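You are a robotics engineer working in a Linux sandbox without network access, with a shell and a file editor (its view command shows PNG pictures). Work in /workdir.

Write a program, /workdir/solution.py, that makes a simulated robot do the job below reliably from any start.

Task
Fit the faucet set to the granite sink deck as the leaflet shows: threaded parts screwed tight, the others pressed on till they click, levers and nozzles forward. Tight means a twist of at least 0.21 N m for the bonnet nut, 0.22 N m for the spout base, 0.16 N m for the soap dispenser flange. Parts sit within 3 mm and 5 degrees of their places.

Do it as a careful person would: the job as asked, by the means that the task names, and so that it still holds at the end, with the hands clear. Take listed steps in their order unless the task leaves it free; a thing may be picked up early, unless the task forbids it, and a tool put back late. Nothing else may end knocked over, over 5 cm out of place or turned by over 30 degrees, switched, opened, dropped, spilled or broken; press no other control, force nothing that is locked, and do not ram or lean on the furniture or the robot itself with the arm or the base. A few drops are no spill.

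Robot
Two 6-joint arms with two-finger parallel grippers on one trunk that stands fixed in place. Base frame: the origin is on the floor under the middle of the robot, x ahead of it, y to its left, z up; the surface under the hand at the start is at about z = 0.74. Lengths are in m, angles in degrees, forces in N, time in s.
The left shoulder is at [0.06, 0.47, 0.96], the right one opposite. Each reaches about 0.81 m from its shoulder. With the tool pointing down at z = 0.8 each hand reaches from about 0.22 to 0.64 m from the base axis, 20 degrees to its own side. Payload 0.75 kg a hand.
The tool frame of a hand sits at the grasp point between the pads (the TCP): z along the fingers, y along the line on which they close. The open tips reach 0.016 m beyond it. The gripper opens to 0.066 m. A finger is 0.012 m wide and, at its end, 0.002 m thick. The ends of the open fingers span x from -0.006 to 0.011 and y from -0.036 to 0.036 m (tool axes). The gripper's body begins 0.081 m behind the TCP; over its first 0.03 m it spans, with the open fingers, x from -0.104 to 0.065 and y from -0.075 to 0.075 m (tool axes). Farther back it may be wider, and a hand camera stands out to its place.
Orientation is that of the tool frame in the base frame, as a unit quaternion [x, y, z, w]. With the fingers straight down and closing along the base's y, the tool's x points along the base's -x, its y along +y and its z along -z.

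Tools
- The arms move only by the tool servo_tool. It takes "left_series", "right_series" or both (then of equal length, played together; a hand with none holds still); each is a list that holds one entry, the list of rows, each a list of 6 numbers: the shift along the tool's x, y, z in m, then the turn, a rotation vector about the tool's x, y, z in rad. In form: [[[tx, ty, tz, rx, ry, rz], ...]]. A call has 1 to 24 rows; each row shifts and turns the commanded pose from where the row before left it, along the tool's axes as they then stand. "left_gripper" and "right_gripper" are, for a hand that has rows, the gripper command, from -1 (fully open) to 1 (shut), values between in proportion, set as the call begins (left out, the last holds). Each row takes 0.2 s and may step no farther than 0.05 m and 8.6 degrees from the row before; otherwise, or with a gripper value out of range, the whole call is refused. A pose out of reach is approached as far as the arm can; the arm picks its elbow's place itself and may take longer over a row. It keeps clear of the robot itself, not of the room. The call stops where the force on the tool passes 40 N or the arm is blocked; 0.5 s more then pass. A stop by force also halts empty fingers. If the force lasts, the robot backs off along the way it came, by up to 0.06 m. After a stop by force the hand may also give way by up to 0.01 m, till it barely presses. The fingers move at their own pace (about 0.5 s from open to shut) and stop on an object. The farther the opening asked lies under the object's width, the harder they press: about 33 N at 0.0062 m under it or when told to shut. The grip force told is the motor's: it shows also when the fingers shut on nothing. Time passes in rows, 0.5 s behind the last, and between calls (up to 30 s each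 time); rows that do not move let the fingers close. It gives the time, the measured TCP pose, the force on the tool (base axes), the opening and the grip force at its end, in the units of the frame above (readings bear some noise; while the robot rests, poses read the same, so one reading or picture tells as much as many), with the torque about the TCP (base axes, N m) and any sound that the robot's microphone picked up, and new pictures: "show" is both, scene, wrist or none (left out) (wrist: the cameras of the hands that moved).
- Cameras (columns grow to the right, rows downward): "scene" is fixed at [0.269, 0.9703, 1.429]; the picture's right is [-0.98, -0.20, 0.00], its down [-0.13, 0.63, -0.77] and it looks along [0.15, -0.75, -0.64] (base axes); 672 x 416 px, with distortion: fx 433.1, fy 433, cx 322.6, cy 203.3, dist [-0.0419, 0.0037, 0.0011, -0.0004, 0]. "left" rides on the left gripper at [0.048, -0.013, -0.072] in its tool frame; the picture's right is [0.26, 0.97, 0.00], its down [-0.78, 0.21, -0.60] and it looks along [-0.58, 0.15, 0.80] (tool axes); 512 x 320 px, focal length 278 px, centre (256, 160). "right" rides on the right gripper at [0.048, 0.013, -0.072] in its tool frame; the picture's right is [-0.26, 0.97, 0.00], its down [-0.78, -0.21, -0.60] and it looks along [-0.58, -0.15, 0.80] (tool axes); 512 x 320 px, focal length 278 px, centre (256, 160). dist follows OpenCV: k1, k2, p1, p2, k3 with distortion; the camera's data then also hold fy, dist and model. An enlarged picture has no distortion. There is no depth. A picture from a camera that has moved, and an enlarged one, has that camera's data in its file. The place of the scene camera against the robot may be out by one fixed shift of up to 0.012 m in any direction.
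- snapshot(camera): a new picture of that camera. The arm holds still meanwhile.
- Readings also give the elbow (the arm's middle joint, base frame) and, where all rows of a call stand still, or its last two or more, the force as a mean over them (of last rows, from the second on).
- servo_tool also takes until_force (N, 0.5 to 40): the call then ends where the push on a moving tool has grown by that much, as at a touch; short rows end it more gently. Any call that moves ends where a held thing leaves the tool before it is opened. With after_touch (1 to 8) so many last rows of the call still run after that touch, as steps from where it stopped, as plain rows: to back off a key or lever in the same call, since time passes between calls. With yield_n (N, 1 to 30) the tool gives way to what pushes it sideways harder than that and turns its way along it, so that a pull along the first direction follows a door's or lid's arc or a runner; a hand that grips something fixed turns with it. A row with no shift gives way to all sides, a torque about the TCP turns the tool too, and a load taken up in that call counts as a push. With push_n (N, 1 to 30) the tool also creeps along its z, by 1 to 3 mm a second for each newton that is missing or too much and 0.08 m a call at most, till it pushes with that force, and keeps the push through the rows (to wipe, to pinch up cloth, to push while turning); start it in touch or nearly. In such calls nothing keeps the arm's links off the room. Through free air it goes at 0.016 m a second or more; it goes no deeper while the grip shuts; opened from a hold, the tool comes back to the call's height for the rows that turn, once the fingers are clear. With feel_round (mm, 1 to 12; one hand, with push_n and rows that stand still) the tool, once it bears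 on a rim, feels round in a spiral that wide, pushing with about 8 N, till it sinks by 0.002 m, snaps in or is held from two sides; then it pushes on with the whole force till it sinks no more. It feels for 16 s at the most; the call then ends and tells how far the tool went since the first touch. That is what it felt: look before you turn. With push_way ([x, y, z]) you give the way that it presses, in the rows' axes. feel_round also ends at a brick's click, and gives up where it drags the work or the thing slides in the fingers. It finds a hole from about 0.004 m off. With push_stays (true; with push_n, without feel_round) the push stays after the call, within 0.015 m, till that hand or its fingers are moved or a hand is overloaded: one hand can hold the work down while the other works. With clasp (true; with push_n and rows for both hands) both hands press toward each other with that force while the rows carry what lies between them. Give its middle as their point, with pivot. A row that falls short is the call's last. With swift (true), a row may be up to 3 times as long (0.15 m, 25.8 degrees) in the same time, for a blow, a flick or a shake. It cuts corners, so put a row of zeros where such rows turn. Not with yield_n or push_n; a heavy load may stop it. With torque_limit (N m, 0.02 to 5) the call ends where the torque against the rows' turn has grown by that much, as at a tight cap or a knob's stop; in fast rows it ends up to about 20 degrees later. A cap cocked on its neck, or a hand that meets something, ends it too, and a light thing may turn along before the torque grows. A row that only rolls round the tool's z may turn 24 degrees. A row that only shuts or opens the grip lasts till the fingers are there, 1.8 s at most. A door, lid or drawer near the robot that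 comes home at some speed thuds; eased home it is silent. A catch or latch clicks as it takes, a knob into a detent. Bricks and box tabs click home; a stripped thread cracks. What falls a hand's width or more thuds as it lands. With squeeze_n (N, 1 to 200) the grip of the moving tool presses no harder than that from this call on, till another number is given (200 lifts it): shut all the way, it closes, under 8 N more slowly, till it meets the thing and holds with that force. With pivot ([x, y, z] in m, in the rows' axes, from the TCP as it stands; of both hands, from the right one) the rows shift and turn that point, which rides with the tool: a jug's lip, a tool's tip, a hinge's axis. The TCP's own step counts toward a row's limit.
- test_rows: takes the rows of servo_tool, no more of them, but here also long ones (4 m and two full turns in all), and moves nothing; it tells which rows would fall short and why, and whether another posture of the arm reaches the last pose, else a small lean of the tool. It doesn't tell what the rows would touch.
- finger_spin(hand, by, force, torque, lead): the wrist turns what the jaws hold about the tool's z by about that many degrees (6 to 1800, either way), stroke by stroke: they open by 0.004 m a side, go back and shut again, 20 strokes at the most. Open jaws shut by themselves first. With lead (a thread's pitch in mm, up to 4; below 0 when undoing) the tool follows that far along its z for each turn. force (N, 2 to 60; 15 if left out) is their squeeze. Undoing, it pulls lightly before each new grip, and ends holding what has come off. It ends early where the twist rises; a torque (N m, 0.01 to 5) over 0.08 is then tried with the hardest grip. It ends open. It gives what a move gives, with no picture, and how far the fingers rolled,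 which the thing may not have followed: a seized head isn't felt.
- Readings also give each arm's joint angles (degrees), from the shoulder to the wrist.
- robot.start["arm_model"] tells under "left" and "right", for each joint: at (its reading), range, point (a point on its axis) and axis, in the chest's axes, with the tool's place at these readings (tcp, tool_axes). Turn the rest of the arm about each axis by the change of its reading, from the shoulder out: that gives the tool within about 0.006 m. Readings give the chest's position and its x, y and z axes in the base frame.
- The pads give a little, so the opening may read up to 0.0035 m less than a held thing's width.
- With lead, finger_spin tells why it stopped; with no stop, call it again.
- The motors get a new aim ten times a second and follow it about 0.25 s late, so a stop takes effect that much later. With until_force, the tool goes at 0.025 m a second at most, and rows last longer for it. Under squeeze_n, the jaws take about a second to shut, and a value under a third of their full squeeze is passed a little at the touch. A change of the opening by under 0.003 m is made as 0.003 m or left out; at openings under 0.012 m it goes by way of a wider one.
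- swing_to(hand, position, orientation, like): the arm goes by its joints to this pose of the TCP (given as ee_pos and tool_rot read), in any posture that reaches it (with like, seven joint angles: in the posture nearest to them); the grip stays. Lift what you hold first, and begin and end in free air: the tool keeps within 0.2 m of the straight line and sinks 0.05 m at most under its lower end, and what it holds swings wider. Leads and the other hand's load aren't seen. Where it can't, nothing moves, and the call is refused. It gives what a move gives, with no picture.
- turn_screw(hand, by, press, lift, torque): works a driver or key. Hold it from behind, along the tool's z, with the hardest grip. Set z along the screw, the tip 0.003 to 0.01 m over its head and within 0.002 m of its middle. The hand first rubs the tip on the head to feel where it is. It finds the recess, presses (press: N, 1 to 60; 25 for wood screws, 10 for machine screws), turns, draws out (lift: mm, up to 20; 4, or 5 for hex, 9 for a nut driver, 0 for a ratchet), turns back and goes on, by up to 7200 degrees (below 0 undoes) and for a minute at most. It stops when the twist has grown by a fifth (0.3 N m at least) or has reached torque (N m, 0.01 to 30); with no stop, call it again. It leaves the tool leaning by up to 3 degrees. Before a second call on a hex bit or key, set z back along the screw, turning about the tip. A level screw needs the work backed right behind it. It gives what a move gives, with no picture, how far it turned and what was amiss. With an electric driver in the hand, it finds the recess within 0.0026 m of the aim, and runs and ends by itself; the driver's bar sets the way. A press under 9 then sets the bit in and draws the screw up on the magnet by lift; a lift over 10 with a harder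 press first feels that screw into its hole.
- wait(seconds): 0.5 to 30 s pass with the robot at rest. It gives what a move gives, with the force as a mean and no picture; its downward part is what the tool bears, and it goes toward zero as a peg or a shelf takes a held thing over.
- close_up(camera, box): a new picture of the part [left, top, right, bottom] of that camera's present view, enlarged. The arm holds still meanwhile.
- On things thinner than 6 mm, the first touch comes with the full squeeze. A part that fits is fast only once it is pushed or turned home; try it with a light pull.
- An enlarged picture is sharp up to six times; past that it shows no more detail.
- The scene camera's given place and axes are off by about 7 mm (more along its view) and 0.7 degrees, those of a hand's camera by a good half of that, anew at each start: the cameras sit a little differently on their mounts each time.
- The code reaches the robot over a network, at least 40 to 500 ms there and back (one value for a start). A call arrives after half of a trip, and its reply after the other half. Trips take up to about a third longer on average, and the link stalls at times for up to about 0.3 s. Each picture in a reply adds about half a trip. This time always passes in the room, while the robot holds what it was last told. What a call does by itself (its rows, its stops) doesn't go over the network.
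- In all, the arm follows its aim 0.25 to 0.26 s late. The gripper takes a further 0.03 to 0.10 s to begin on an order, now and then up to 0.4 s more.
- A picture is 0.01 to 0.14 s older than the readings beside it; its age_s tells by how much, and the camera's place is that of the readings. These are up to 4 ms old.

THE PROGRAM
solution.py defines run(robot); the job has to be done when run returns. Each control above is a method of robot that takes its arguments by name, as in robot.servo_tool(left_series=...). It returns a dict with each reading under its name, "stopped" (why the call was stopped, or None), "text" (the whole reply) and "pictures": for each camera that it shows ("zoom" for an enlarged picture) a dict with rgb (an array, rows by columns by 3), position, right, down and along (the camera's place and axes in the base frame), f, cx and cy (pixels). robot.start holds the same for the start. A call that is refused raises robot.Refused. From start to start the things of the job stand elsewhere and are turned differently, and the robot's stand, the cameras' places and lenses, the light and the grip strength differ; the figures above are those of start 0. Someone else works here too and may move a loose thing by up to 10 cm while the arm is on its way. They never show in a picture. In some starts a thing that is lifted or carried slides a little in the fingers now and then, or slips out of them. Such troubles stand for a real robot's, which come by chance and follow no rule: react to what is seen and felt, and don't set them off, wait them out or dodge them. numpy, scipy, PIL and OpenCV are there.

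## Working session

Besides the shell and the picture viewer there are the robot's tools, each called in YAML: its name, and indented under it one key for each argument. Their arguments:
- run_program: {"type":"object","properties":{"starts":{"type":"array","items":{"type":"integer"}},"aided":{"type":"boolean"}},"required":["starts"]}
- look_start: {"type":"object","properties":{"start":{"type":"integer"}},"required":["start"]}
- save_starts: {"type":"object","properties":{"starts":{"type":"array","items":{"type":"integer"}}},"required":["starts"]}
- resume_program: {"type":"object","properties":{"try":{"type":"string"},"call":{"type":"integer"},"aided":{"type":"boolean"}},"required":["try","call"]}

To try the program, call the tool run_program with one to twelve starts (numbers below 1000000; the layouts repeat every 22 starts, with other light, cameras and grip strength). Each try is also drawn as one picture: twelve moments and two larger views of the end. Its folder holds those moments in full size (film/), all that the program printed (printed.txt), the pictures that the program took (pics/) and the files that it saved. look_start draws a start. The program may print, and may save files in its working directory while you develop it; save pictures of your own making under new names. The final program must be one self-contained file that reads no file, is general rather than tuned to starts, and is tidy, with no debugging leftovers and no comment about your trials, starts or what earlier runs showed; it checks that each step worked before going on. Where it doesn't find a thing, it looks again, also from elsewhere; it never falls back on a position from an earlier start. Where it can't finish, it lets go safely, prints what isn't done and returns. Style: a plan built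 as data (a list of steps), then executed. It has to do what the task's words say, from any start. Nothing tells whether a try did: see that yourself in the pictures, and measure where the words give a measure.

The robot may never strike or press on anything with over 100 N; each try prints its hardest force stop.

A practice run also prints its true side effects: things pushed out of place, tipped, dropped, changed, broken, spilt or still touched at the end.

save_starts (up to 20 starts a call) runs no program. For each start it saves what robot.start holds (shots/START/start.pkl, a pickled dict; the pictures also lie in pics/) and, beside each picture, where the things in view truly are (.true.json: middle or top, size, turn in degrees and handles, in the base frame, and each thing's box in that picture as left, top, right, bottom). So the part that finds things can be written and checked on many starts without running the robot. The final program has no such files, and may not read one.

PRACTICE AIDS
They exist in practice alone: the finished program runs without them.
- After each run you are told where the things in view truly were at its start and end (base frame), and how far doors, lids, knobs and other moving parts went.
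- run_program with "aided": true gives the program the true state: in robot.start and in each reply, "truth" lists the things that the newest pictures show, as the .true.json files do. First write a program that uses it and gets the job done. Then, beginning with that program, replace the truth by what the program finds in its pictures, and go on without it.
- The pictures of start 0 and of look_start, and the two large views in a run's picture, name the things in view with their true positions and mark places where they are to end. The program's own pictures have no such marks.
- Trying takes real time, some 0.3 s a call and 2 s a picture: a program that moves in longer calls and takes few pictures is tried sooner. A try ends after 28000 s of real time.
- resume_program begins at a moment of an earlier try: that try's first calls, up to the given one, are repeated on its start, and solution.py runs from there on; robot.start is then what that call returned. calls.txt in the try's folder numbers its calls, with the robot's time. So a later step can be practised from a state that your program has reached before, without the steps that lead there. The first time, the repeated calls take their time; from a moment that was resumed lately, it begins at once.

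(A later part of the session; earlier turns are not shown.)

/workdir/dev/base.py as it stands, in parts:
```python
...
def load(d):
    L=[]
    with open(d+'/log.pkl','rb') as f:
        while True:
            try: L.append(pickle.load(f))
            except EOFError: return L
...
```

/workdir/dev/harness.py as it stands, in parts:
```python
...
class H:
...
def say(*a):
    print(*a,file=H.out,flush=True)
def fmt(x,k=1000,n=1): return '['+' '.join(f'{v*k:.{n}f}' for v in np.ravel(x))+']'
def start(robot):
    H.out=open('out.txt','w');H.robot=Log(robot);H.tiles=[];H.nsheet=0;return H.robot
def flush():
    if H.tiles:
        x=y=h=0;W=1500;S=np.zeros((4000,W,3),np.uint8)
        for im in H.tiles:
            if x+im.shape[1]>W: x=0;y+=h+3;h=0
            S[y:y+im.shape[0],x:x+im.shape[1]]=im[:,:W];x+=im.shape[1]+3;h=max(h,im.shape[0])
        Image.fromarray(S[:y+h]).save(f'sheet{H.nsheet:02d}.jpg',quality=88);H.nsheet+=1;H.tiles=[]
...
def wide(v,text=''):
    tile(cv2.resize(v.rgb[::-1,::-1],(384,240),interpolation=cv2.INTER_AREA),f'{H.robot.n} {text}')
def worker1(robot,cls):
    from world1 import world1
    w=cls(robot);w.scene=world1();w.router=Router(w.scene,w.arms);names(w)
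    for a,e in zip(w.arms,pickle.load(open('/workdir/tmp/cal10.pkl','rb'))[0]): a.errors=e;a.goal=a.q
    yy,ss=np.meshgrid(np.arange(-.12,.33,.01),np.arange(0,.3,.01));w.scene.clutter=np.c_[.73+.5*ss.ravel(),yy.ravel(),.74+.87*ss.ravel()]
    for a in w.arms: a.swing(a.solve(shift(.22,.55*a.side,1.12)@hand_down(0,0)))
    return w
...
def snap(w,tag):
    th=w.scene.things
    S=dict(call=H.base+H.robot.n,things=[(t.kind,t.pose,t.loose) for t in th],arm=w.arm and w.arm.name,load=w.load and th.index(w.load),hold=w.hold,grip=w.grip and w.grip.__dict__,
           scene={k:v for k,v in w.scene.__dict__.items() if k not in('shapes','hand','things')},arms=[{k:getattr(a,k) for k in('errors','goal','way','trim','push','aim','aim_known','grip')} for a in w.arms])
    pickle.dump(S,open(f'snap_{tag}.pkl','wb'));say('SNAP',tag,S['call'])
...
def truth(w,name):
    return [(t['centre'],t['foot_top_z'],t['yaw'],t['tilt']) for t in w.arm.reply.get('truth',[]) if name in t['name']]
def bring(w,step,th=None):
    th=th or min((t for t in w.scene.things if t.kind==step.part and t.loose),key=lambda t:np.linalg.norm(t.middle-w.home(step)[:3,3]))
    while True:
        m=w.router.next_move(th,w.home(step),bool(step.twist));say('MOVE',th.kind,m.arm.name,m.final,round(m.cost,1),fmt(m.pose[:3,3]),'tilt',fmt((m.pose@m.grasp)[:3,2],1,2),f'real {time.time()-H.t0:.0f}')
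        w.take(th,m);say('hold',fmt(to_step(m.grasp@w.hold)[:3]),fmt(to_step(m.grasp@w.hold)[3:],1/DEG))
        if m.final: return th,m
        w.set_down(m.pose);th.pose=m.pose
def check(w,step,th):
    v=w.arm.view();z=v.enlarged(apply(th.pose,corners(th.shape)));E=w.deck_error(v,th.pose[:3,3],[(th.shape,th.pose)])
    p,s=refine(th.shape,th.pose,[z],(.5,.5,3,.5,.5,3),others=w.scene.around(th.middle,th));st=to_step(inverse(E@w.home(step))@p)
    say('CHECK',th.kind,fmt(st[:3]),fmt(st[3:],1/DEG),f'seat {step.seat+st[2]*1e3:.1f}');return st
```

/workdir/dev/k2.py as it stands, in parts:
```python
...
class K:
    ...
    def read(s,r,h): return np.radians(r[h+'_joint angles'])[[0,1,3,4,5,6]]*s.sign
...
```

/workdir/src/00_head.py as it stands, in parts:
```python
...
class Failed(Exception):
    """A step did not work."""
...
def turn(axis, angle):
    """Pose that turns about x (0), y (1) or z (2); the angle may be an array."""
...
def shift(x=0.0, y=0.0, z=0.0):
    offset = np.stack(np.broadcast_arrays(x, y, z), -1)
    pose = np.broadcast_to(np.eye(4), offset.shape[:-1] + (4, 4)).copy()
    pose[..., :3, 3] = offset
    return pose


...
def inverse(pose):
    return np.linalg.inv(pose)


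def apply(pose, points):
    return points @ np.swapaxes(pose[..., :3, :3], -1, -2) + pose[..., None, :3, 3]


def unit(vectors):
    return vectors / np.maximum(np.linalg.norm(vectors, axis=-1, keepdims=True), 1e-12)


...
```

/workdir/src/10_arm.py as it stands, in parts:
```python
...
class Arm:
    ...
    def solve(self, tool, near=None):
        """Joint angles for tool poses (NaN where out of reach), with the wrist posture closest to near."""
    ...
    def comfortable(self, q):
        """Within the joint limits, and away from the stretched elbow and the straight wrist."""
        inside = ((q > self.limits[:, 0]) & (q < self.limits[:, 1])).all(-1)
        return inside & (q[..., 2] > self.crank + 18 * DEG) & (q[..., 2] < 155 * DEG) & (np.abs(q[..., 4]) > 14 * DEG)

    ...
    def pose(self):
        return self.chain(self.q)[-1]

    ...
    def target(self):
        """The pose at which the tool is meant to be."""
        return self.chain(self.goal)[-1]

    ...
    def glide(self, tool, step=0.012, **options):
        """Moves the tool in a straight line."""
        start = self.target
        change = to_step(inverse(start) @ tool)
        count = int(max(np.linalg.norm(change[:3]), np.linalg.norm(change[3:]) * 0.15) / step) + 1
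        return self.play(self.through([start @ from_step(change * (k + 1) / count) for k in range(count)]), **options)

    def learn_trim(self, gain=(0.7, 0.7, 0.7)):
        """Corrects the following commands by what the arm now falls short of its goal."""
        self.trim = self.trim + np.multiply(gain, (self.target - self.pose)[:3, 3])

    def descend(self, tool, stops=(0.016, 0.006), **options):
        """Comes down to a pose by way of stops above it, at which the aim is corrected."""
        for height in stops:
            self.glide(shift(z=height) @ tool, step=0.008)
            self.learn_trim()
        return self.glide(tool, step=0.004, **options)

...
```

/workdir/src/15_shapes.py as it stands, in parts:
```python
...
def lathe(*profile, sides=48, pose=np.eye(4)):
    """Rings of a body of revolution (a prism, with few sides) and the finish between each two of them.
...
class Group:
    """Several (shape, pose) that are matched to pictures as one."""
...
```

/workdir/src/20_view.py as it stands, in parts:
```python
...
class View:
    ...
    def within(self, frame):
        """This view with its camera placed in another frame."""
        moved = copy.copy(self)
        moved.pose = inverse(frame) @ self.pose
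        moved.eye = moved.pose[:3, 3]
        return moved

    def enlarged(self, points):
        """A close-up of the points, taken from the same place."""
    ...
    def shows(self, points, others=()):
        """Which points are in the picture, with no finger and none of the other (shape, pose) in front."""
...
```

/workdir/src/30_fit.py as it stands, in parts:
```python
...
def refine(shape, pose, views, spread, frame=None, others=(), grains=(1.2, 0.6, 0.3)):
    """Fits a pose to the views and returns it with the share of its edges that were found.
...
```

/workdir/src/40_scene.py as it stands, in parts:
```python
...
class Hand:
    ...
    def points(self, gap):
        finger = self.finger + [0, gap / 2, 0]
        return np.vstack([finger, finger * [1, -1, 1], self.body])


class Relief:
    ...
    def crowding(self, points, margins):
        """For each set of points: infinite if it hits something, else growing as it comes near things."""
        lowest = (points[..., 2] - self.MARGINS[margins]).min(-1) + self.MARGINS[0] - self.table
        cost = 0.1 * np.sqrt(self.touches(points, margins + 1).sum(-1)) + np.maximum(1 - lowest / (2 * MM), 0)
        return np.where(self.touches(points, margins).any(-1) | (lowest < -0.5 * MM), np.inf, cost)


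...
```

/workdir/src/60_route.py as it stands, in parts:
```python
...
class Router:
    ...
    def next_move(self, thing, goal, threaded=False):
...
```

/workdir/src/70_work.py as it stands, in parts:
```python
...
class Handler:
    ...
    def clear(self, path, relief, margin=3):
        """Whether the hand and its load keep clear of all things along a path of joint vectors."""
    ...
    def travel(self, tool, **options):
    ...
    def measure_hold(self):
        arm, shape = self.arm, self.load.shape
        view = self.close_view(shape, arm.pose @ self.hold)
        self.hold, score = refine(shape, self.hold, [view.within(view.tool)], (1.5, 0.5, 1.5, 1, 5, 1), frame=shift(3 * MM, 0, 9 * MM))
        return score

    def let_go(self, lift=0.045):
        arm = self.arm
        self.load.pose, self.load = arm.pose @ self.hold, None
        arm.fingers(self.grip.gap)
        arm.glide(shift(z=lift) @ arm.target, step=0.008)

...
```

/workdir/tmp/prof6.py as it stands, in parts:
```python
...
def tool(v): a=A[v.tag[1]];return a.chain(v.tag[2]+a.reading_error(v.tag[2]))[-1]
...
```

```bash
cd /workdir; cat dev/harness.py dev/lib.py dev/world1.py dev/draw.py solution.py; ls start0 start0/pics shots/1 shots/1/pics tmp
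```

```text
"""dev wrappers: log of calls, overlays of fits, state snapshots"""
import lib
from lib import *
from draw import overlay,sheet
import os
class H:
    out=None;tiles=[];robot=None;t0=time.time();nsheet=0
def say(*a):
    print(*a,file=H.out,flush=True)
def fmt(x,k=1000,n=1): return '['+' '.join(f'{v*k:.{n}f}' for v in np.ravel(x))+']'
def start(robot):
    H.out=open('out.txt','w');H.robot=Log(robot);H.tiles=[];H.nsheet=0;return H.robot
def flush():
    if H.tiles:
        x=y=h=0;W=1500;S=np.zeros((4000,W,3),np.uint8)
        for im in H.tiles:
            if x+im.shape[1]>W: x=0;y+=h+3;h=0
            S[y:y+im.shape[0],x:x+im.shape[1]]=im[:,:W];x+=im.shape[1]+3;h=max(h,im.shape[0])
        Image.fromarray(S[:y+h]).save(f'sheet{H.nsheet:02d}.jpg',quality=88);H.nsheet+=1;H.tiles=[]
def tile(im,text=None):
    im=np.ascontiguousarray(im).copy()
    if text: cv2.putText(im,text,(3,12),0,.42,(255,255,0),1)
    H.tiles.append(im)
    if sum(t.shape[0]*t.shape[1] for t in H.tiles)>1500*900: flush()
NAMES={}
_refine=lib.refine
def refine_(shape,pose,views,spread,frame=None,others=(),**k):
    p,s=_refine(shape,pose,views,spread,frame,others,**k)
    if H.out and not getattr(H,'quiet',False):
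        n=NAMES.get(id(shape),'?');m=apply(p,shape.middle[None])[0]-apply(pose,shape.middle[None])[0]
        say(f'   fit {n} score {s:.2f} moved {fmt(m)} turned {fmt(Rotation.from_matrix(p[:3,:3]@pose[:3,:3].T).as_rotvec(),1/DEG)} -> {fmt(p[:3,3])}')
        try: tile(overlay(shape,p,views[-1],size=240,others=others,text=f'{H.base+H.robot.n} {n} {s:.2f}'))
        except Exception as e: say('overlay',e)
    return p,s
lib.refine=refine_;refine=refine_
_call=Arm.call
def call_(self,rows,**o):
    goal=self.target;r=_call(self,rows,**o);e=to_step(inverse(goal)@self.pose)
    extra=[l for l in r['text'].split('\n') if not l.startswith(('left_','right_','time_s','chest','left joints allow','right joints allow'))]
    say(f'{H.base+H.robot.n} t{r["time_s"]:.0f} {self.name[0]} n{len(rows)} {({k:(np.round(v,2).tolist() if k in("push_way","pivot") else v) for k,v in o.items() if k!="show"} or "")} at {fmt(self.pose[:3,3])} err {fmt(self.pose[:3,3]-goal[:3,3])} {fmt(goal[:3,:3]@e[3:],1/DEG)} F{fmt(self.force,1,0)} T{fmt(self.torque,1,2)} gap {self.gap*1e3:.1f}'+(f' push {self.push:.0f}' if self.push else ''),' | '.join(x for x in extra if x.strip())[:300])
    return r
Arm.call=call_
def names(w):
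    for k,s in w.scene.shapes.items(): NAMES[id(s)]=k
def scene_zoom(P,size=.08,text=''):
    c=H.robot.start['pictures']['scene'];d=np.array(P)-c['position'];z=d@c['along'];u=c['cx']+c['f']*(d@c['right'])/z;v=c['cy']+c['f']*(d@c['down'])/z;h=max(size*c['f']/z/2,30)
    r=H.robot.close_up(camera='scene',box=[int(u-1.6*h),int(v-h),int(u+1.6*h),int(v+h)]);im=r['pictures']['zoom']['rgb']
    tile(cv2.resize(im,None,fx=240/im.shape[0],fy=240/im.shape[0],interpolation=cv2.INTER_AREA),f'{H.robot.n} {text}')
def wide(v,text=''):
    tile(cv2.resize(v.rgb[::-1,::-1],(384,240),interpolation=cv2.INTER_AREA),f'{H.robot.n} {text}')
def worker1(robot,cls):
    from world1 import world1
    w=cls(robot);w.scene=world1();w.router=Router(w.scene,w.arms);names(w)
    for a,e in zip(w.arms,pickle.load(open('/workdir/tmp/cal10.pkl','rb'))[0]): a.errors=e;a.goal=a.q
    yy,ss=np.meshgrid(np.arange(-.12,.33,.01),np.arange(0,.3,.01));w.scene.clutter=np.c_[.73+.5*ss.ravel(),yy.ravel(),.74+.87*ss.ravel()]
    for a in w.arms: a.swing(a.solve(shift(.22,.55*a.side,1.12)@hand_down(0,0)))
    return w
def resumed(robot,number):
    """fills in what robot.start lacks after a resume"""
    first=pickle.load(open(f'/workdir/shots/{number}/start.pkl','rb'))
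    robot.start={**first,**robot.start,'pictures':{**first['pictures'],**robot.start.get('pictures',{})}}
def snap(w,tag):
    th=w.scene.things
    S=dict(call=H.base+H.robot.n,things=[(t.kind,t.pose,t.loose) for t in th],arm=w.arm and w.arm.name,load=w.load and th.index(w.load),hold=w.hold,grip=w.grip and w.grip.__dict__,
           scene={k:v for k,v in w.scene.__dict__.items() if k not in('shapes','hand','things')},arms=[{k:getattr(a,k) for k in('errors','goal','way','trim','push','aim','aim_known','grip')} for a in w.arms])
    pickle.dump(S,open(f'snap_{tag}.pkl','wb'));say('SNAP',tag,S['call'])
H.base=0
def restore(robot,cls,fn):
    S=pickle.load(open('/workdir/runs/'+fn,'rb'));w=cls(robot);names(w);w.scene.__dict__.update(S['scene']);H.base=S['call']
    for k,p,l in S['things']: w.scene.add(k,p,l)
    for a,d in zip(w.arms,S['arms']):
        a.__dict__.update(d)
        if a.name==S['arm']: w.arm=a
    if S['load'] is not None: w.load=w.scene.things[S['load']];w.hold=S['hold'];w.grip=Grip(**S['grip'])
    return w
def side_look(w,P,size=.04,dist=.16,tilts=(62,55,48),text='',yaws=(0,-15,15,-30,30,-45,45,-60,60),px=400):
    a=w.arm;P=np.array(P);rel=w.scene.relief(w.load)
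    for tilt in tilts:
      for yaw in yaws:
        for dd in(dist,dist*1.3,dist*1.7):
          R=hand_down(yaw*DEG,tilt*DEG);d=R[:3,:3]@unit(np.array([-.25,.1*a.side,.95]))
          T=shift(*(P-d*dd-R[:3,:3]@[.048,-.013*a.side,-.072]))@R;q=a.solve(T)
          if a.comfortable(q) and w.clear(q[None],rel):
            try: w.travel(T,show='wrist')
            except Failed: continue
            v=a.view().enlarged(P+size/2*np.vstack([np.eye(3),-np.eye(3)]));H.robot.note('tag',('side',text,P))
            tile(cv2.resize(v.rgb[::-1,::-1],None,fx=px/v.rgb.shape[0],fy=px/v.rgb.shape[0]),f'{H.robot.n} {text}');return v
    say('no side look',text)

def truth(w,name):
    return [(t['centre'],t['foot_top_z'],t['yaw'],t['tilt']) for t in w.arm.reply.get('truth',[]) if name in t['name']]
def bring(w,step,th=None):
    th=th or min((t for t in w.scene.things if t.kind==step.part and t.loose),key=lambda t:np.linalg.norm(t.middle-w.home(step)[:3,3]))
    while True:
        m=w.router.next_move(th,w.home(step),bool(step.twist));say('MOVE',th.kind,m.arm.name,m.final,round(m.cost,1),fmt(m.pose[:3,3]),'tilt',fmt((m.pose@m.grasp)[:3,2],1,2),f'real {time.time()-H.t0:.0f}')
        w.take(th,m);say('hold',fmt(to_step(m.grasp@w.hold)[:3]),fmt(to_step(m.grasp@w.hold)[3:],1/DEG))
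        if m.final: return th,m
        w.set_down(m.pose);th.pose=m.pose
def check(w,step,th):
    v=w.arm.view();z=v.enlarged(apply(th.pose,corners(th.shape)));E=w.deck_error(v,th.pose[:3,3],[(th.shape,th.pose)])
    p,s=refine(th.shape,th.pose,[z],(.5,.5,3,.5,.5,3),others=w.scene.around(th.middle,th));st=to_step(inverse(E@w.home(step))@p)
    say('CHECK',th.kind,fmt(st[:3]),fmt(st[3:],1/DEG),f'seat {step.seat+st[2]*1e3:.1f}');return st
"""loads src/*.py into one namespace, plus dev helpers"""
import glob,pickle,sys,time,json
for _f in sorted(glob.glob('/workdir/src/*.py')): exec(compile(open(_f).read(),_f,'exec'))
np.set_printoptions(suppress=True, precision=4, linewidth=200)
from PIL import Image
sys.path.insert(0,'/workdir/dev')
from base import Log,load
class Fake:
    def __init__(s,start): s.start=start
def replay(d):
    """arms and views of a logged run"""
    L=load(d);rb=Fake(L[0][2]);arms=[Arm(rb,'left'),Arm(rb,'right')];A={a.name:a for a in arms};V=[];tag=None;cam=None
    for i,(n,k,r) in enumerate(L):
        if n=='note':
            if k=='tag': tag=r
            continue
        if 'left_ee_pos' in r:
            for a in arms: a.note(r)
        for c,p in r['pictures'].items():
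            h=k.get('camera') if c=='zoom' else c
            if h in A:
                v=View(A[h],p);v.zoom=c=='zoom';v.tag=tag;v.truth=r.get('truth');v.i=i;V.append(v)
    return arms,V,L
"""hand-made scene of start 1"""
from lib import *
def world1():
    sc=Scene();sc.table=z=.7362
    names=['escutcheon','escutcheon','spout base','nut','gasket','red button','red cartridge','hot lever','cold lever','air gap body','hot valve','spout stud','sprayer hole','soap stud','pump head','cap','flange','holder','pump','cover','sprayer','spout']
    for n,P in zip(names,pickle.load(open('/workdir/tmp/poses1.pkl','rb'))): sc.add(n,P,family(n) in GRIPS)
    sc.add('cold valve',shift(.62,.0715,.8024));sc.add('deck',shift(.6204,.1115,.8022)@turn(2,178.92*DEG))
    sc.add('tray',shift(.5205,-.2585,z)@turn(2,-.9*DEG));sc.add('stand',shift(.637,.427,z-.001))
    sc.add('blue cartridge',shift(.5527,-.2869,.7645),True);sc.add('blue button',shift(.4968,-.2855,.766),True);sc.add('nut',shift(.3581,.2753,.7355)@turn(2,-63.5*DEG),True)
    return sc
_w=world1
def world1():
    sc=_w();sc.area=np.array([t.middle[:2] for t in sc.things]);sc.table=.7352;return sc

_w2=world1
def world1():
    sc=_w2();sc.table=.7362;D=sc.first('deck');D.pose=shift(-.001,.0003,0)@D.pose
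    for k,y in STATIONS.items(): sc.first(k).pose=D.pose@shift(0,y*MM,0)
    return sc
from lib import *
def overlay(shape,pose,v,size=300,others=(),extra=(),text=None,pad=1.15,upright=True):
    P=apply(pose,shape.points[shape.outline(apply(inverse(pose),v.eye[None])[0])]);p=v.project(P)[0]
    p=np.clip(p,0,v.size);c=(p.min(0)+p.max(0))/2;h=max((p.max(0)-p.min(0)).max()/2*pad,8);s=size/2/h*(-1 if upright else 1)
    M=np.array([[s,0,size/2-c[0]*s],[0,s,size/2-c[1]*s]]);im=cv2.warpAffine(v.rgb,M,(size,size),flags=cv2.INTER_CUBIC)
    for (sh,po),col in zip([(shape,pose)]+list(extra),[(255,0,255),(0,255,255),(255,255,0),(255,128,0)]*9):
        P=apply(po,sh.points[sh.outline(apply(inverse(po),v.eye[None])[0])]);P=P[v.shows(P,others)]
        for x in v.project(P)[0]*s+M[:,2]: cv2.circle(im,tuple(np.rint(x*16).astype(int).tolist()),12,col,-1,cv2.LINE_AA,4)
    if text: cv2.putText(im,text,(3,12),0,.42,(255,255,0),1)
    return im
def sheet(ims,W=1500,fn='tmp/a.png'):
    x=y=h=0;S=np.zeros((6000,W,3),np.uint8)
    for im in ims:
        if x+im.shape[1]>W: x=0;y+=h+3;h=0
        S[y:y+im.shape[0],x:x+im.shape[1]]=im[:,:W];x+=im.shape[1]+3;h=max(h,im.shape[0])
    Image.fromarray(S[:y+h]).save('/workdir/'+fn)
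import sys; sys.path.insert(0,'/workdir/dev')
from harness import *
def run(robot):
    robot=start(robot);w=worker1(robot,Fitter);sc=w.scene
    try:
        for step in(Step('red cartridge','hot valve',2.4,22),Step('blue cartridge','cold valve',2.4,22)):
            th,m=bring(w,step);goal=w.line_up(step,m.pose);say('pressed to',w.press(goal@inverse(w.hold),27)*1e3);w.let_go();check(w,step,th);th.pose=w.home(step);th.loose=False
        snap(w,'carts')
        step=Step('gasket','spout stud',0,25);th,m=bring(w,step);goal=w.line_up(step,m.pose);wide(w.arm.view());say('pressed to',w.press(goal@inverse(w.hold),6)*1e3);wide(w.arm.view());say(truth(w,'gasket'))
        w.let_go();check(w,step,th);say(truth(w,'gasket'));snap(w,'gasket')
        step=Step('nut','hot valve',13,58);th,m=bring(w,step);goal=w.line_up(step,m.pose);wide(w.arm.view());say('pressed to',w.press(goal@inverse(w.hold),4)*1e3);wide(w.arm.view());say(truth(w,'nut'));snap(w,'nut')
        say('real',time.time()-H.t0)
    finally: flush()
shots/1:
pics
start.pkl

shots/1/pics:
000_left.json
000_left.png
000_left.true.json
000_right.json
000_right.png
000_right.true.json
000_scene.json
000_scene.png
000_scene.true.json

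start0:
pics

start0/pics:
000_left.json
000_left.png
000_right.json
000_right.png
000_scene.json
000_scene.png

tmp:
a.png
a.py
cal0.py
cal10.pkl
cal10.py
ext.py
fit.py
fit1.py
fr.py
g.png
j1.py
j2.py
j3.py
j4.py
j5.py
j6.py
j7.py
j8.py
j9.py
o2
poses1.pkl
prof.py
prof2.py
prof3.py
prof4.py
prof5.py
prof6.py
prof7.py
scene0.png
scene12.png
scene18.png
scene6.png
ser.pkl
sheet.py
sheet10.py
t.py
tr.py
tr10.pkl
z0.png
z1.png
z2.png
z3.png
z4.png
z5.png
```

View /workdir/start0/pics/000_scene.png

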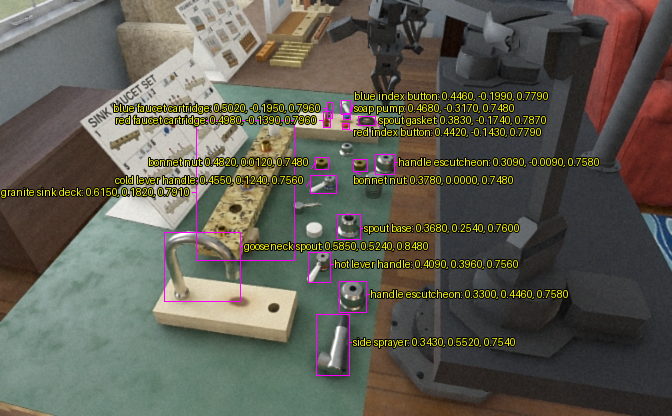

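```bash
cd /workdir; cat dev/base.py; python -c "
import json;d=json.load(open('shots/1/pics/000_scene.true.json'));print(json.dumps(d)[:3500])"; ls runs/005_start1 runs/005_start1/pics | head -60; ls pics | head
```

```text
import numpy as np, pickle, math
from scipy.spatial.transform import Rotation as Rot
np.set_printoptions(suppress=True, precision=4, linewidth=200)
DOWN=Rot.from_quat([0,1,0,0]).as_matrix()
def rz(d): return Rot.from_euler('z',d,degrees=True).as_matrix()
def ry(d): return Rot.from_euler('y',d,degrees=True).as_matrix()
def rx(d): return Rot.from_euler('x',d,degrees=True).as_matrix()
def ori(yaw=0,pitch=0,roll=0): return rz(yaw)@ry(-pitch)@rx(roll)@DOWN
class Log:
    """wraps robot and logs all replies"""
    def __init__(s,robot):
        s.r=robot; s.start=robot.start; s.Refused=robot.Refused; s.f=open('log.pkl','wb'); s.n=0
        pickle.dump(('start',{},robot.start),s.f); s.f.flush()
    def __getattr__(s,name):
        def call(**k):
            r=getattr(s.r,name)(**k); s.n+=1
            pickle.dump((name,k,r),s.f); s.f.flush()
            return r
        return call
    def note(s,tag,data):
        pickle.dump(('note',tag,data),s.f); s.f.flush()
def load(d):
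    L=[]
    with open(d+'/log.pkl','rb') as f:
        while True:
            try: L.append(pickle.load(f))
            except EOFError: return L
class Arm:
    def __init__(s,robot,h):
        s.robot=robot;s.h=h;s.take(robot.start);s.cp=s.p.copy();s.cR=s.R.copy()
    def take(s,r):
        h=s.h; s.last=r
        s.p=np.array(r[h+'_ee_pos']);s.R=Rot.from_quat(r[h+'_tool_rot']).as_matrix();s.q=np.array(r[h+'_joint angles']);s.F=np.array(r[h+'_wrist_force']);s.gap=r[h+'_finger_gap']
        return r
    def swing(s,p,R,**k):
        r=s.take(s.robot.swing_to(hand=s.h,position=[float(x) for x in p],orientation=[float(x) for x in Rot.from_matrix(R).as_quat()],**k)); s.cp=np.array(p,float);s.cR=R.copy(); return r
    def go(s,p,R=None,step=0.04,rest=1,**k):
        p=np.array(p,float); R=s.cR if R is None else R
        w=Rot.from_matrix(s.cR.T@R).as_rotvec()
        n=int(max(1,math.ceil(np.linalg.norm(p-s.cp)/step),math.ceil(np.degrees(np.linalg.norm(w))/8)))
        rows=[];Rc=s.cR.copy();d=(p-s.cp)/n
        for i in range(n):
            rows.append([*map(float,Rc.T@d),*map(float,w/n)]);Rc=Rc@Rot.from_rotvec(w/n).as_matrix()
        rows+=[[0.]*6]*rest
        for i in range(0,len(rows),24):
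            r=s.take(s.robot.servo_tool(**{s.h+'_series':[rows[i:i+24]]},**k))
            if r['stopped']: print('STOP',r['stopped'])
        s.cp=p;s.cR=R.copy(); return r
{"time_s": 0.0, "things": [{"name": "granite sink deck", "centre": [0.626, 0.106, 0.791], "size": [0.48, 0.11, 0.102], "yaw": -91.0, "tilt": 0, "foot_top_z": [0.74, 0.842], "box": [348, 115, 429, 249]}, {"name": "red faucet cartridge", "centre": [0.556, -0.235, 0.796], "size": [0.023, 0.023, 0.056], "yaw": -91.0, "tilt": 0, "foot_top_z": [0.768, 0.824], "box": [385, 272, 398, 292]}, {"name": "handle escutcheon", "centre": [0.396, 0.408, 0.758], "size": [0.05, 0.05, 0.036], "yaw": 118.0, "tilt": 0, "foot_top_z": [0.74, 0.776], "box": [273, 122, 291, 140]}, {"name": "blue faucet cartridge", "centre": [0.555, -0.291, 0.796], "size": [0.023, 0.023, 0.056], "yaw": -91.0, "tilt": 0, "foot_top_z": [0.768, 0.824], "box": [393, 296, 405, 317]}, {"name": "handle escutcheon", "centre": [0.435, -0.36, 0.758], "size": [0.05, 0.05, 0.036], "yaw": -175.0, "tilt": 0, "foot_top_z": [0.74, 0.776], "box": [325, 347, 355, 381]}, {"name": "spout gasket", "centre": [0.439, -0.26, 0.787], "size": [0.052, 0.052, 0.003], "yaw": -91.0, "tilt": 0, "foot_top_z": [0.786, 0.789], "box": [319, 293, 348, 316]}, {"name": "soap pump", "centre": [0.735, -0.301, 0.748], "size": [0.022, 0.022, 0.078], "yaw": -171.0, "tilt": 81, "foot_top_z": [0.729, 0.768], "box": [476, 295, 498, 333]}, {"name": "side sprayer", "centre": [0.478, 0.211, 0.754], "size": [0.03, 0.052, 0.111], "yaw": -79.0, "tilt": 89, "foot_top_z": [0.737, 0.77], "box": [298, 159, 339, 180]}, {"name": "bonnet nut", "centre": [0.366, 0.273, 0.748], "size": [0.032, 0.037, 0.016], "yaw": -64.0, "tilt": 0, "foot_top_z": [0.74, 0.756], "box": [269, 154, 281, 166]}, {"name": "hot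 lever handle", "centre": [0.489, 0.269, 0.756], "size": [0.03, 0.079, 0.032], "yaw": -88.0, "tilt": 0, "foot_top_z": [0.74, 0.772], "box": [304, 146, 332, 162]}, {"name": "red index button", "centre": [0.5, -0.233, 0.779], "size": [0.022, 0.022, 0.019], "yaw": -91.0, "tilt": 0, "foot_top_z": [0.77, 0.789], "box": [356, 285, 369, 297]}, {"name": "bonnet nut", "centre": [0.501, 0.094, 0.748], "size": [0.032, 0.037, 0.016], "yaw": 143.0, "tilt": 0, "foot_top_z": [0.74, 0.756], "box": [326, 190, 341, 202]}, {"name": "cold lever handle", "centre": [0.4, -0.049, 0.756], "size": [0.03, 0.079, 0.032], "yaw": -63.0, "tilt": 0, "foot_top_z": [0.74, 0.772], "box": [284, 225, 316, 246]}, {"name": "blue index button", "centre": [0.499, -0.289, 0.779], "size": [0.022, 0.022, 0.019], "yaw": -91.0, "tilt": 0, "foot_top_z": [0.77, 0.789], "box": [362, 309, 375, 321]}, {"name": "spout base", "centre": [0.455, -0.155, 0.76], "size": [0.052, 0.052, 0.04], "yaw": 161.0, "tilt": 0, "foot_top_z": [0.74, 0.78], "box": [319, 258, 344, 286]}, {"name": "gooseneck spout", "centre": [0.676, 0.423, 0.848], "size": [0.027, 0.136, 0.202], "yaw": -90.0, "tilt": 1, "foot_top_z": [0.745, 0.951], "handles": [[0.73, 0.423, 0.848]], "box": [351, 63, 395, 116]}]}
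runs/005_start1:
calls.txt
film
film.png
pics
printed.txt
solution.py

runs/005_start1/pics:
000_left.json
000_left.png
000_right.json
000_right.png
000_scene.json
000_scene.png
```

```bash
cd /workdir; ls -l --time-style=full-iso runs/007_start*/ runs/006_start*/ | grep -E "runs|solution|log.pkl|printed|film.png"; ls runs/016_start1; grep -n "" runs/016_start1/out.txt | sed -n '/MOVE blue/,$p' | tail -42 | cut -c1-190
```

```text
runs/006_start1/:
-rw-r--r-- 1 agent agent  1505313 1970-01-01 00:00:00.000000000 +0000 film.png
-rw-r--r-- 1 agent agent 37623668 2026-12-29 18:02:57.496635417 +0000 log.pkl
-rw-r--r-- 1 agent agent     7227 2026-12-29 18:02:54.788635318 +0000 printed.txt
-rw-r--r-- 1 agent agent     1236 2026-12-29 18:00:29.354472583 +0000 solution.py
runs/006_start2/:
-rw-r--r-- 1 agent agent  1542103 1970-01-01 00:00:00.000000000 +0000 film.png
-rw-r--r-- 1 agent agent 37627939 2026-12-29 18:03:00.828635539 +0000 log.pkl
-rw-r--r-- 1 agent agent     7260 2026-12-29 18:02:58.196635442 +0000 printed.txt
-rw-r--r-- 1 agent agent     1236 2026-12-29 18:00:29.621431687 +0000 solution.py
runs/007_start1/:
-rw-r--r-- 1 agent agent 1553505 1970-01-01 00:00:00.000000000 +0000 film.png
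-rw-r--r-- 1 agent agent 2479736 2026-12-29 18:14:09.100659963 +0000 log.pkl
-rw-r--r-- 1 agent agent       0 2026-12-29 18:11:02.743416390 +0000 printed.txt
-rw-r--r-- 1 agent agent    1310 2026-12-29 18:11:02.338171304 +0000 solution.py
runs/007_start2/:
-rw-r--r-- 1 agent agent 1557004 1970-01-01 00:00:00.000000000 +0000 film.png
-rw-r--r-- 1 agent agent 2479595 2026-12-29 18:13:54.812659441 +0000 log.pkl
-rw-r--r-- 1 agent agent       0 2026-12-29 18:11:02.636843596 +0000 printed.txt
-rw-r--r-- 1 agent agent    1310 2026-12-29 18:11:02.260497609 +0000 solution.py
runs/007_start3/:
-rw-r--r-- 1 agent agent 1566589 1970-01-01 00:00:00.000000000 +0000 film.png
-rw-r--r-- 1 agent agent 2480399 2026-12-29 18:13:38.596658849 +0000 log.pkl
-rw-r--r-- 1 agent agent       0 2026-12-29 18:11:03.350863964 +0000 printed.txt
-rw-r--r-- 1 agent agent    1310 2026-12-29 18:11:02.730228821 +0000 solution.py
calls.txt
film
film.png
log.pkl
out.txt
pics
printed.txt
sheet00.jpg
snap_carts.pkl
solution.py
66:58 t129 r n4  at [491.0 -49.0 796.1] err [-1.0 0.3 1.2] [0.3 0.1 0.2] F[-1 -1 2] T[-0.11 0.17 -0.05] gap 11.6 
67:59 t130 r n4  at [490.6 -49.6 783.2] err [-1.4 -0.3 -1.7] [-0.0 0.2 0.3] F[-2 -2 2] T[-0.14 0.17 -0.10] gap 11.6 
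68:60 t132 r n4  at [490.9 -49.0 779.5] err [-1.1 0.3 0.6] [-0.1 0.2 0.4] F[-7 -7 5] T[-0.17 0.23 -0.06] gap 11.6 
69:61 t135 r n2  at [491.1 -48.9 779.5] err [-0.9 0.4 0.6] [0.0 0.1 0.4] F[1 2 -0] T[-0.10 0.03 -0.03] gap 30.3 
70:62 t137 r n8  at [493.6 -47.3 825.5] err [1.5 2.0 1.6] [0.1 0.0 0.1] F[2 2 -4] T[0.07 -0.11 0.00] gap 30.3 
71:MOVE blue cartridge left True 1.2 [618.6 71.8 804.6] tilt [0.40 -0.50 -0.77] real 109
72:63 t139 r n4  at [519.1 -109.2 890.0] err [299.1 440.8 -230.0] [0.3 -19.3 17.9] F[9 8 -1] T[0.13 -0.15 0.02] gap 30.3 
73:64 t145 r n24  at [221.7 -548.7 1119.9] err [1.7 1.3 -0.1] [-0.1 0.2 0.3] F[4 -1 3] T[-0.15 -0.18 -0.05] gap 30.3 
74:65 t146 l n1  at [247.0 546.8 1116.7] err [-240.5 570.8 283.9] [27.1 31.3 72.0] F[-4 -2 -4] T[-0.04 0.18 0.03] gap 30.3 
75:66 t152 l n24  at [487.1 -22.3 832.2] err [-0.3 1.8 -0.6] [0.1 0.1 -0.2] F[-9 8 2] T[0.14 0.10 -0.11] gap 30.3 
76:   fit blue cartridge score 0.64 moved [-3.5 1.1 1.4] turned [-0.1 0.4 -0.3] -> [488.3 -49.0 737.6]
77:68 t155 l n8  at [488.0 -44.1 798.1] err [0.1 0.9 -0.2] [-0.1 -0.1 0.0] F[-9 9 2] T[0.00 0.12 -0.08] gap 30.3 
78:69 t157 l n4  at [488.1 -45.3 788.9] err [0.1 -0.2 0.5] [0.1 -0.0 -0.0] F[-9 9 3] T[0.09 0.07 -0.13] gap 30.3 
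79:70 t159 l n4  at [487.6 -45.7 781.6] err [-0.3 -0.6 -0.8] [0.0 0.0 -0.0] F[-9 8 3] T[0.12 0.11 -0.09] gap 30.3 
80:71 t160 l n2  at [488.2 -46.0 781.7] err [0.2 -1.0 -0.6] [-0.0 0.0 0.0] F[-9 9 3] T[-0.06 -0.14 0.06] gap 11.6 
81:72 t163 l n8  at [487.4 -44.9 825.2] err [-0.6 0.2 -2.1] [0.3 0.3 -0.1] F[2 -2 -5] T[-0.12 -0.07 0.11] gap 11.6 
82:   fit blue cartridge score 0.69 moved [-0.5 0.2 0.1] turned [0.0 0.1 0.0] -> [25.3 0.2 35.9]
83:hold [0.3 0.0 1.0] [0.1 -0.1 -0.0]
84:74 t167 l n11  at [597.6 96.4 891.6] err [1.1 -2.6 -0.3] [-0.3 -0.0 -0.0] F[3 -2 3] T[0.08 0.15 -0.10] gap 11.6 
85:   fit blue cartridge score 0.47 moved [0.8 -0.1 -0.1] turned [0.3 0.3 -0.2] -> [26.1 -0.0 35.6]
86:   fit ? score 0.50 moved [0.9 -1.2 0.6] turned [-0.1 0.1 -0.3] -> [-0.8 -0.2 1.8]
87:76 t170 l n7  at [616.9 73.1 889.6] err [-0.3 -0.0 -2.3] [-0.0 0.2 0.1] F[-13 7 -1] T[-0.01 -0.05 0.04] gap 11.6 
88:77 t172 l n4  at [617.8 72.3 882.2] err [0.5 -0.8 1.3] [-0.1 0.1 -0.1] F[1 -1 3] T[0.08 0.12 -0.07] gap 11.6 
89:78 t174 l n5  at [617.0 71.8 873.1] err [-0.3 -1.3 1.2] [-0.3 -0.0 -0.2] F[3 -2 2] T[0.12 0.14 -0.06] gap 11.6 
90:79 t176 l n4  at [616.9 71.6 869.7] err [-0.3 -1.6 1.6] [-0.4 -0.1 -0.4] F[3 -2 4] T[0.13 0.17 -0.11] gap 11.6 push 0 
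91:80 t177 l n4  at [617.9 71.2 869.4] err [0.7 -2.0 4.7] [-1.0 -0.3 -0.2] F[8 -4 9] T[0.08 0.26 -0.06] gap 11.6 push 0 
92:81 t179 l n3  at [617.7 72.5 869.0] err [0.5 -0.7 4.6] [-0.9 -0.4 0.1] F[4 -4 10] T[-0.27 -0.20 0.12] gap 11.6 push 2 
93:82 t180 l n3  at [617.6 72.4 868.9] err [0.3 -0.8 4.9] [-0.8 -0.5 -0.2] F[10 -6 13] T[-0.01 0.07 -0.08] gap 11.6 push 6 
94:83 t182 l n3  at [617.3 73.0 868.4] err [0.0 -0.1 4.5] [-0.7 -0.4 -0.1] F[9 -6 15] T[-0.24 -0.04 0.02] gap 11.6 push 11 
95:84 t184 l n3  at [616.3 75.4 865.9] err [-0.9 2.2 2.5] [-0.3 -0.0 -0.0] F[6 -3 21] T[-0.20 -0.07 0.06] gap 11.6 push 17 
96:85 t185 l n3  at [615.9 76.1 865.3] err [-1.3 3.0 4.3] [-0.1 0.2 -0.0] F[-4 3 26] T[-0.24 0.02 0.03] gap 11.6 push 21 
97:86 t187 l n3  at [615.8 76.1 864.7] err [-1.5 3.0 4.5] [-0.0 0.2 -0.1] F[-0 2 33] T[-0.11 0.26 -0.06] gap 11.6 push 27 
98:87 t188 l n3  at [615.6 76.4 864.6] err [-1.7 3.2 4.8] [-0.0 0.3 0.0] F[-14 10 33] T[-0.29 0.03 0.01] gap 11.6 push 27 
99:88 t190 l n4  at [618.1 72.0 874.5] err [0.9 -1.1 11.0] [-0.3 -0.5 0.1] F[-12 7 0] T[-0.03 -0.07 0.04] gap 11.6 
100:pressed to 15.213943871550395
101:89 t192 l n2  at [618.6 70.9 875.2] err [1.3 -2.2 11.6] [-0.6 -0.7 0.1] F[-2 2 1] T[0.11 0.18 -0.06] gap 30.3 
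102:90 t194 l n8  at [618.8 72.8 909.4] err [1.5 -0.3 0.9] [0.2 -0.1 0.1] F[-2 1 -5] T[-0.10 -0.17 0.01] gap 30.3 
103:91 t195 l n1  at [618.8 72.5 910.6] err [1.5 -0.7 2.0] [0.2 -0.1 0.1] F[-1 0 -5] T[-0.11 -0.12 0.02] gap 30.3 
104:   fit ? score 0.50 moved [-0.5 -1.1 0.8] turned [-0.2 0.1 0.0] -> [-1.5 -4.4 2.1]
105:   fit blue cartridge score 0.10 moved [-1.3 -0.9 0.8] turned [0.2 0.1 -0.0] -> [619.4 68.5 831.3]
106:CHECK blue cartridge [-1.1 2.2 25.8] [-0.4 0.3 -110.3] seat 28.2
107:SNAP carts 92
```

```bash
cd /workdir; cat > src/80_fitter.py <<'EOF'
# ---------------------------------------------------------------- fitting parts to the deck

STATIONS = {"air gap body": -200, "hot valve": -120, "spout stud": -40, "cold valve": 40, "sprayer hole": 120, "soap stud": 200}
LEAD = 1.5 * MM


@dataclass(frozen=True)
class Step:
    """A part, its station, and the heights over the deck (mm) where it is home and where it first meets its seat."""
    part: str
    station: str
    seat: float
    entry: float
    twist: float = 0.0
    release: float = 0.0


class Fitter(Handler):

    def home(self, step):
        return self.scene.first("deck").pose @ shift(0, STATIONS[step.station] * MM, step.seat * MM)

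    def assembly(self):
        return Group([(thing.shape, thing.pose) for thing in self.scene.things
                      if not thing.loose and thing.kind not in ("tray", "stand")])

    def deck_error(self, views, point, others=()):
        """How the deck near a point lies against where it is thought to be, as these views show it."""
        error, score = refine(self.assembly(), np.eye(4), views, (2, 2, 2, 0.2, 0.2, 0.2), shift(*point), others)
        return error

    def lookout(self, tool, points):
        """A tool pose near the given one from which the camera sees the points past the load."""
        arm, relief = self.arm, self.scene.relief(self.load)
        view, back = arm.view(), unit(tool[:3, 0] * [1, 1, 0])

        def merit(offset):
            moved = shift(*offset) @ tool
            q = arm.solve(moved)
            if not (arm.comfortable(q) and self.clear(q[None], relief, 1)):
                return -1
            seen = view.within(view.tool @ inverse(moved)).shows(points, [(self.load.shape, moved @ self.hold)])
            return min(seen.mean(), 0.85) - 5 * np.linalg.norm(offset)

        return shift(*max((away * back + up * UP for away in np.arange(-0.045, 0.05, 0.015) for up in (0.02, 0.035, 0.05)), key=merit)) @ tool

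    def line_up(self, step, goal):
        """Brings the load near its seat, and returns the goal as seen from there."""
        arm, mouth = self.arm, shift(z=(step.entry - step.seat) * MM) @ goal
        rim = apply(mouth, lathe((16, -14), (16, 0), sides=12)[0].reshape(-1, 3))
        self.travel(self.lookout(mouth @ inverse(self.hold), rim), show="wrist")
        view = arm.view()
        self.measure_hold()
        return self.deck_error([view, view.enlarged(rim)], mouth[:3, 3], [(self.load.shape, view.tool @ self.hold)]) @ goal

    def enter(self, seat, entry):
        """Feels for the mouth of the seat with light touches, and returns the tool's seated pose as felt."""
        arm, touches = self.arm, []
        spots = np.stack(np.meshgrid(*[np.linspace(-5, 5, 21) * MM] * 2), -1)
        chance, spot = np.exp(-0.5 * (spots ** 2).sum(-1) / (1.4 * MM) ** 2), np.zeros(2)
        for attempt in range(10):
            mouth = shift(*spot, entry) @ seat
            arm.descend(shift(z=-0.006) @ mouth, stops=(0.014, 0.009) if attempt else (0.024, 0.014, 0.009))
            offset = (arm.pose - seat)[:3, 3]
            if offset[2] < np.mean([entry] + touches) - 2 * MM:
                return shift(*offset[:2]) @ seat
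            touches.append(offset[2])
            chance *= 1 - 0.9 * np.exp(-(((spots - offset[:2]) ** 2).sum(-1) / (1.5 * MM) ** 2) ** 2)
            spot = spots.reshape(-1, 2)[ndimage.gaussian_filter(chance, 2).argmax()]
            arm.glide(shift(z=0.012) @ mouth)
        raise Failed("it does not go in")

    def sink(self, seat, height, **options):
        """Commands the tool down to a height above the seat. What the tool stays behind becomes a straight push."""
        arm = self.arm
        arm.learn_trim((0.6, 0.6, 0))
        level = max(height, arm.pose[2, 3] - seat[2, 3] - 0.005)
        arm.push = (level - height) / arm.give
        arm.glide(shift(z=level) @ seat, step=0.003, **options)
        return arm.pose[2, 3] - seat[2, 3]

    def press(self, seat, force, lowest=-1):
        """Pushes straight down until the tool sinks no more under the force; returns its height over the seat."""
        arm = self.arm
        height, now = arm.target[2, 3] - seat[2, 3], arm.pose[2, 3] - seat[2, 3]
        for _ in range(40):
            before, limit = now, max(now - 0.005 - force * arm.give, lowest)
            height = max(height - 0.004 - min(arm.push, 4) * arm.give, limit)
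            now = self.sink(seat, height)
            if arm.cut_short or height == limit and before - now < 0.4 * MM:
                break
        arm.push = 0
        arm.glide(shift(z=now - MM) @ seat)
        return now

    def stroke(self, pose):
        """Angles by which the hand can turn clockwise round a part at this pose, from start to end."""
        arm, hand = self.arm, self.scene.hand
        angles = np.arange(130, -131, -5) * DEG
        tools = pose @ turn(2, angles) @ inverse(self.hold)
        q = arm.solve(tools, arm.goal)
        free = arm.comfortable(q) & np.isfinite(self.scene.relief(self.load).crowding(apply(tools, hand.points(self.grip.gap)), hand.margins))
        smooth = np.abs(np.diff(q, axis=0)).max(1) < 16 * DEG
        first = last = len(angles) // 2
        while last + 1 < len(angles) and free[last + 1] and smooth[last] and last - first < 24:
            last += 1
        while first > 0 and free[first - 1] and smooth[first - 1] and last - first < 24:
            first -= 1
        return angles[first:last + 1]
EOF
python - <<'EOF'
import re
p='/workdir/dev/harness.py';s=open(p).read()
s=s.replace("m=w.router.next_move(th,w.home(step),bool(step.twist))","m=w.router.next_move(th,shift(z=step.release*MM)@w.home(step),bool(step.twist))")
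s=s.replace("if m.final: return th,m","if m.final: m.pose=shift(z=-step.release*MM)@m.pose;return th,m")
s=s.replace("E=w.deck_error(v,","E=w.deck_error([v],")
open(p,'w').write(s)
EOF
cat > solution.py <<'EOF'
import sys; sys.path.insert(0,'/workdir/dev')
from harness import *
def run(robot):
    robot=start(robot);w=worker1(robot,Fitter);sc=w.scene
    try:
        step=Step('gasket','spout stud',0,25,release=5);th,m=bring(w,step);wide(w.arm.view());goal=w.line_up(step,m.pose);wide(w.arm.view())
        seat=w.enter(goal@inverse(w.hold),(step.entry-step.seat)*MM);say('pressed to',w.press(seat,8,.003)*1e3);wide(w.arm.view());say(truth(w,'gasket'))
        w.let_go();check(w,step,th);say(truth(w,'gasket'));th.pose=w.home(step);th.loose=False;snap(w,'gasket')
        for step in(Step('blue cartridge','cold valve',2.4,22),Step('red cartridge','hot valve',2.4,22)):
            th,m=bring(w,step);goal=w.line_up(step,m.pose);seat=w.enter(goal@inverse(w.hold),(step.entry-step.seat)*MM);say('pressed to',w.press(seat,27)*1e3);w.let_go();check(w,step,th);th.pose=w.home(step);th.loose=False
        snap(w,'carts')
        step=Step('nut','hot valve',13,58,.21);th,m=bring(w,step);goal=w.line_up(step,m.pose);wide(w.arm.view());seat=w.enter(goal@inverse(w.hold),(step.entry-step.seat)*MM);say('pressed to',w.press(seat,2)*1e3);wide(w.arm.view());say(truth(w,'nut'));snap(w,'nut')
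        say(fmt(w.stroke(w.arm.pose@w.hold),1/DEG,0))
        say('real',time.time()-H.t0)
    finally: flush()
EOF
```

```text
(no output)
```

run_program:
  starts: [1]
  aided: true

```text
start 1: the program crashed; ended at 233 s after 113 calls; force stops 0; side effects: fs cold cartridge is still touched; picture: runs/017_start1/film.png
truly, at the start (base frame, m): granite sink deck middle [0.626, 0.106, 0.791], turned -91.0 degrees; red faucet cartridge middle [0.556, -0.235, 0.796], turned -91.0 degrees; handle escutcheon middle [0.396, 0.408, 0.758], turned 118.0 degrees; blue faucet cartridge middle [0.555, -0.291, 0.796], turned -91.0 degrees; handle escutcheon middle [0.435, -0.36, 0.758], turned -175.0 degrees; spout gasket middle [0.439, -0.26, 0.787], turned -91.0 degrees; soap pump middle [0.735, -0.301, 0.748], turned -171.0 degrees; side sprayer middle [0.478, 0.211, 0.754], turned -79.0 degrees; bonnet nut middle [0.366, 0.273, 0.748], turned -64.0 degrees; hot lever handle middle [0.489, 0.269, 0.756], turned -88.0 degrees; red index button middle [0.5, -0.233, 0.779], turned -91.0 degrees; bonnet nut middle [0.501, 0.094, 0.748], turned 143.0 degrees; cold lever handle middle [0.4, -0.049, 0.756], turned -63.0 degrees; blue index button middle [0.499, -0.289, 0.779], turned -91.0 degrees; spout base middle [0.455, -0.155, 0.76], turned 161.0 degrees; gooseneck spout middle [0.676, 0.423, 0.848], turned -90.0 degrees
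truly, at the end (base frame, m): granite sink deck middle [0.626, 0.106, 0.791], turned -91.0 degrees; red faucet cartridge middle [0.557, -0.235, 0.796], turned -92.0 degrees; handle escutcheon middle [0.396, 0.408, 0.758], turned 118.0 degrees; blue faucet cartridge middle [0.622, 0.062, 0.878], turned -24.0 degrees; handle escutcheon middle [0.435, -0.36, 0.758], turned -175.0 degrees; spout gasket middle [0.626, 0.151, 0.828], turned -11.0 degrees; soap pump middle [0.735, -0.301, 0.748], turned -171.0 degrees; side sprayer middle [0.478, 0.211, 0.754], turned -79.0 degrees; bonnet nut middle [0.366, 0.273, 0.748], turned -64.0 degrees; hot lever handle middle [0.489, 0.269, 0.756], turned -88.0 degrees; red index button middle [0.502, -0.233, 0.779], turned -92.0 degrees; bonnet nut middle [0.501, 0.094, 0.748], turned 143.0 degrees; cold lever handle middle [0.4, -0.049, 0.756], turned -63.0 degrees; blue index button middle [0.5, -0.289, 0.779], turned -92.0 degrees; spout base middle [0.455, -0.155, 0.76], turned 161.0 degrees; gooseneck spout middle [0.676, 0.423, 0.848], turned -90.0 degrees
Traceback (most recent call last):
  File "solution.py", line 10, in run
    th,m=bring(w,step);goal=w.line_up(step,m.pose);seat=w.enter(goal@inverse(w.hold),(step.entry-step.seat)*MM);say('pressed to',w.press(seat,27)*1e3);w.let_go();check(w,step,th);th.pose=w.home(step);th.loose=False
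                                                        ~~~~~~~^^^^^^^^^^^^^^^^^^^^^^^^^^^^^^^^^^^^^^^^^^^^^^^^
  File "/workdir/src/80_fitter.py", line 71, in enter
    raise Failed("it does not go in")
lib.Failed: it does not go in
```

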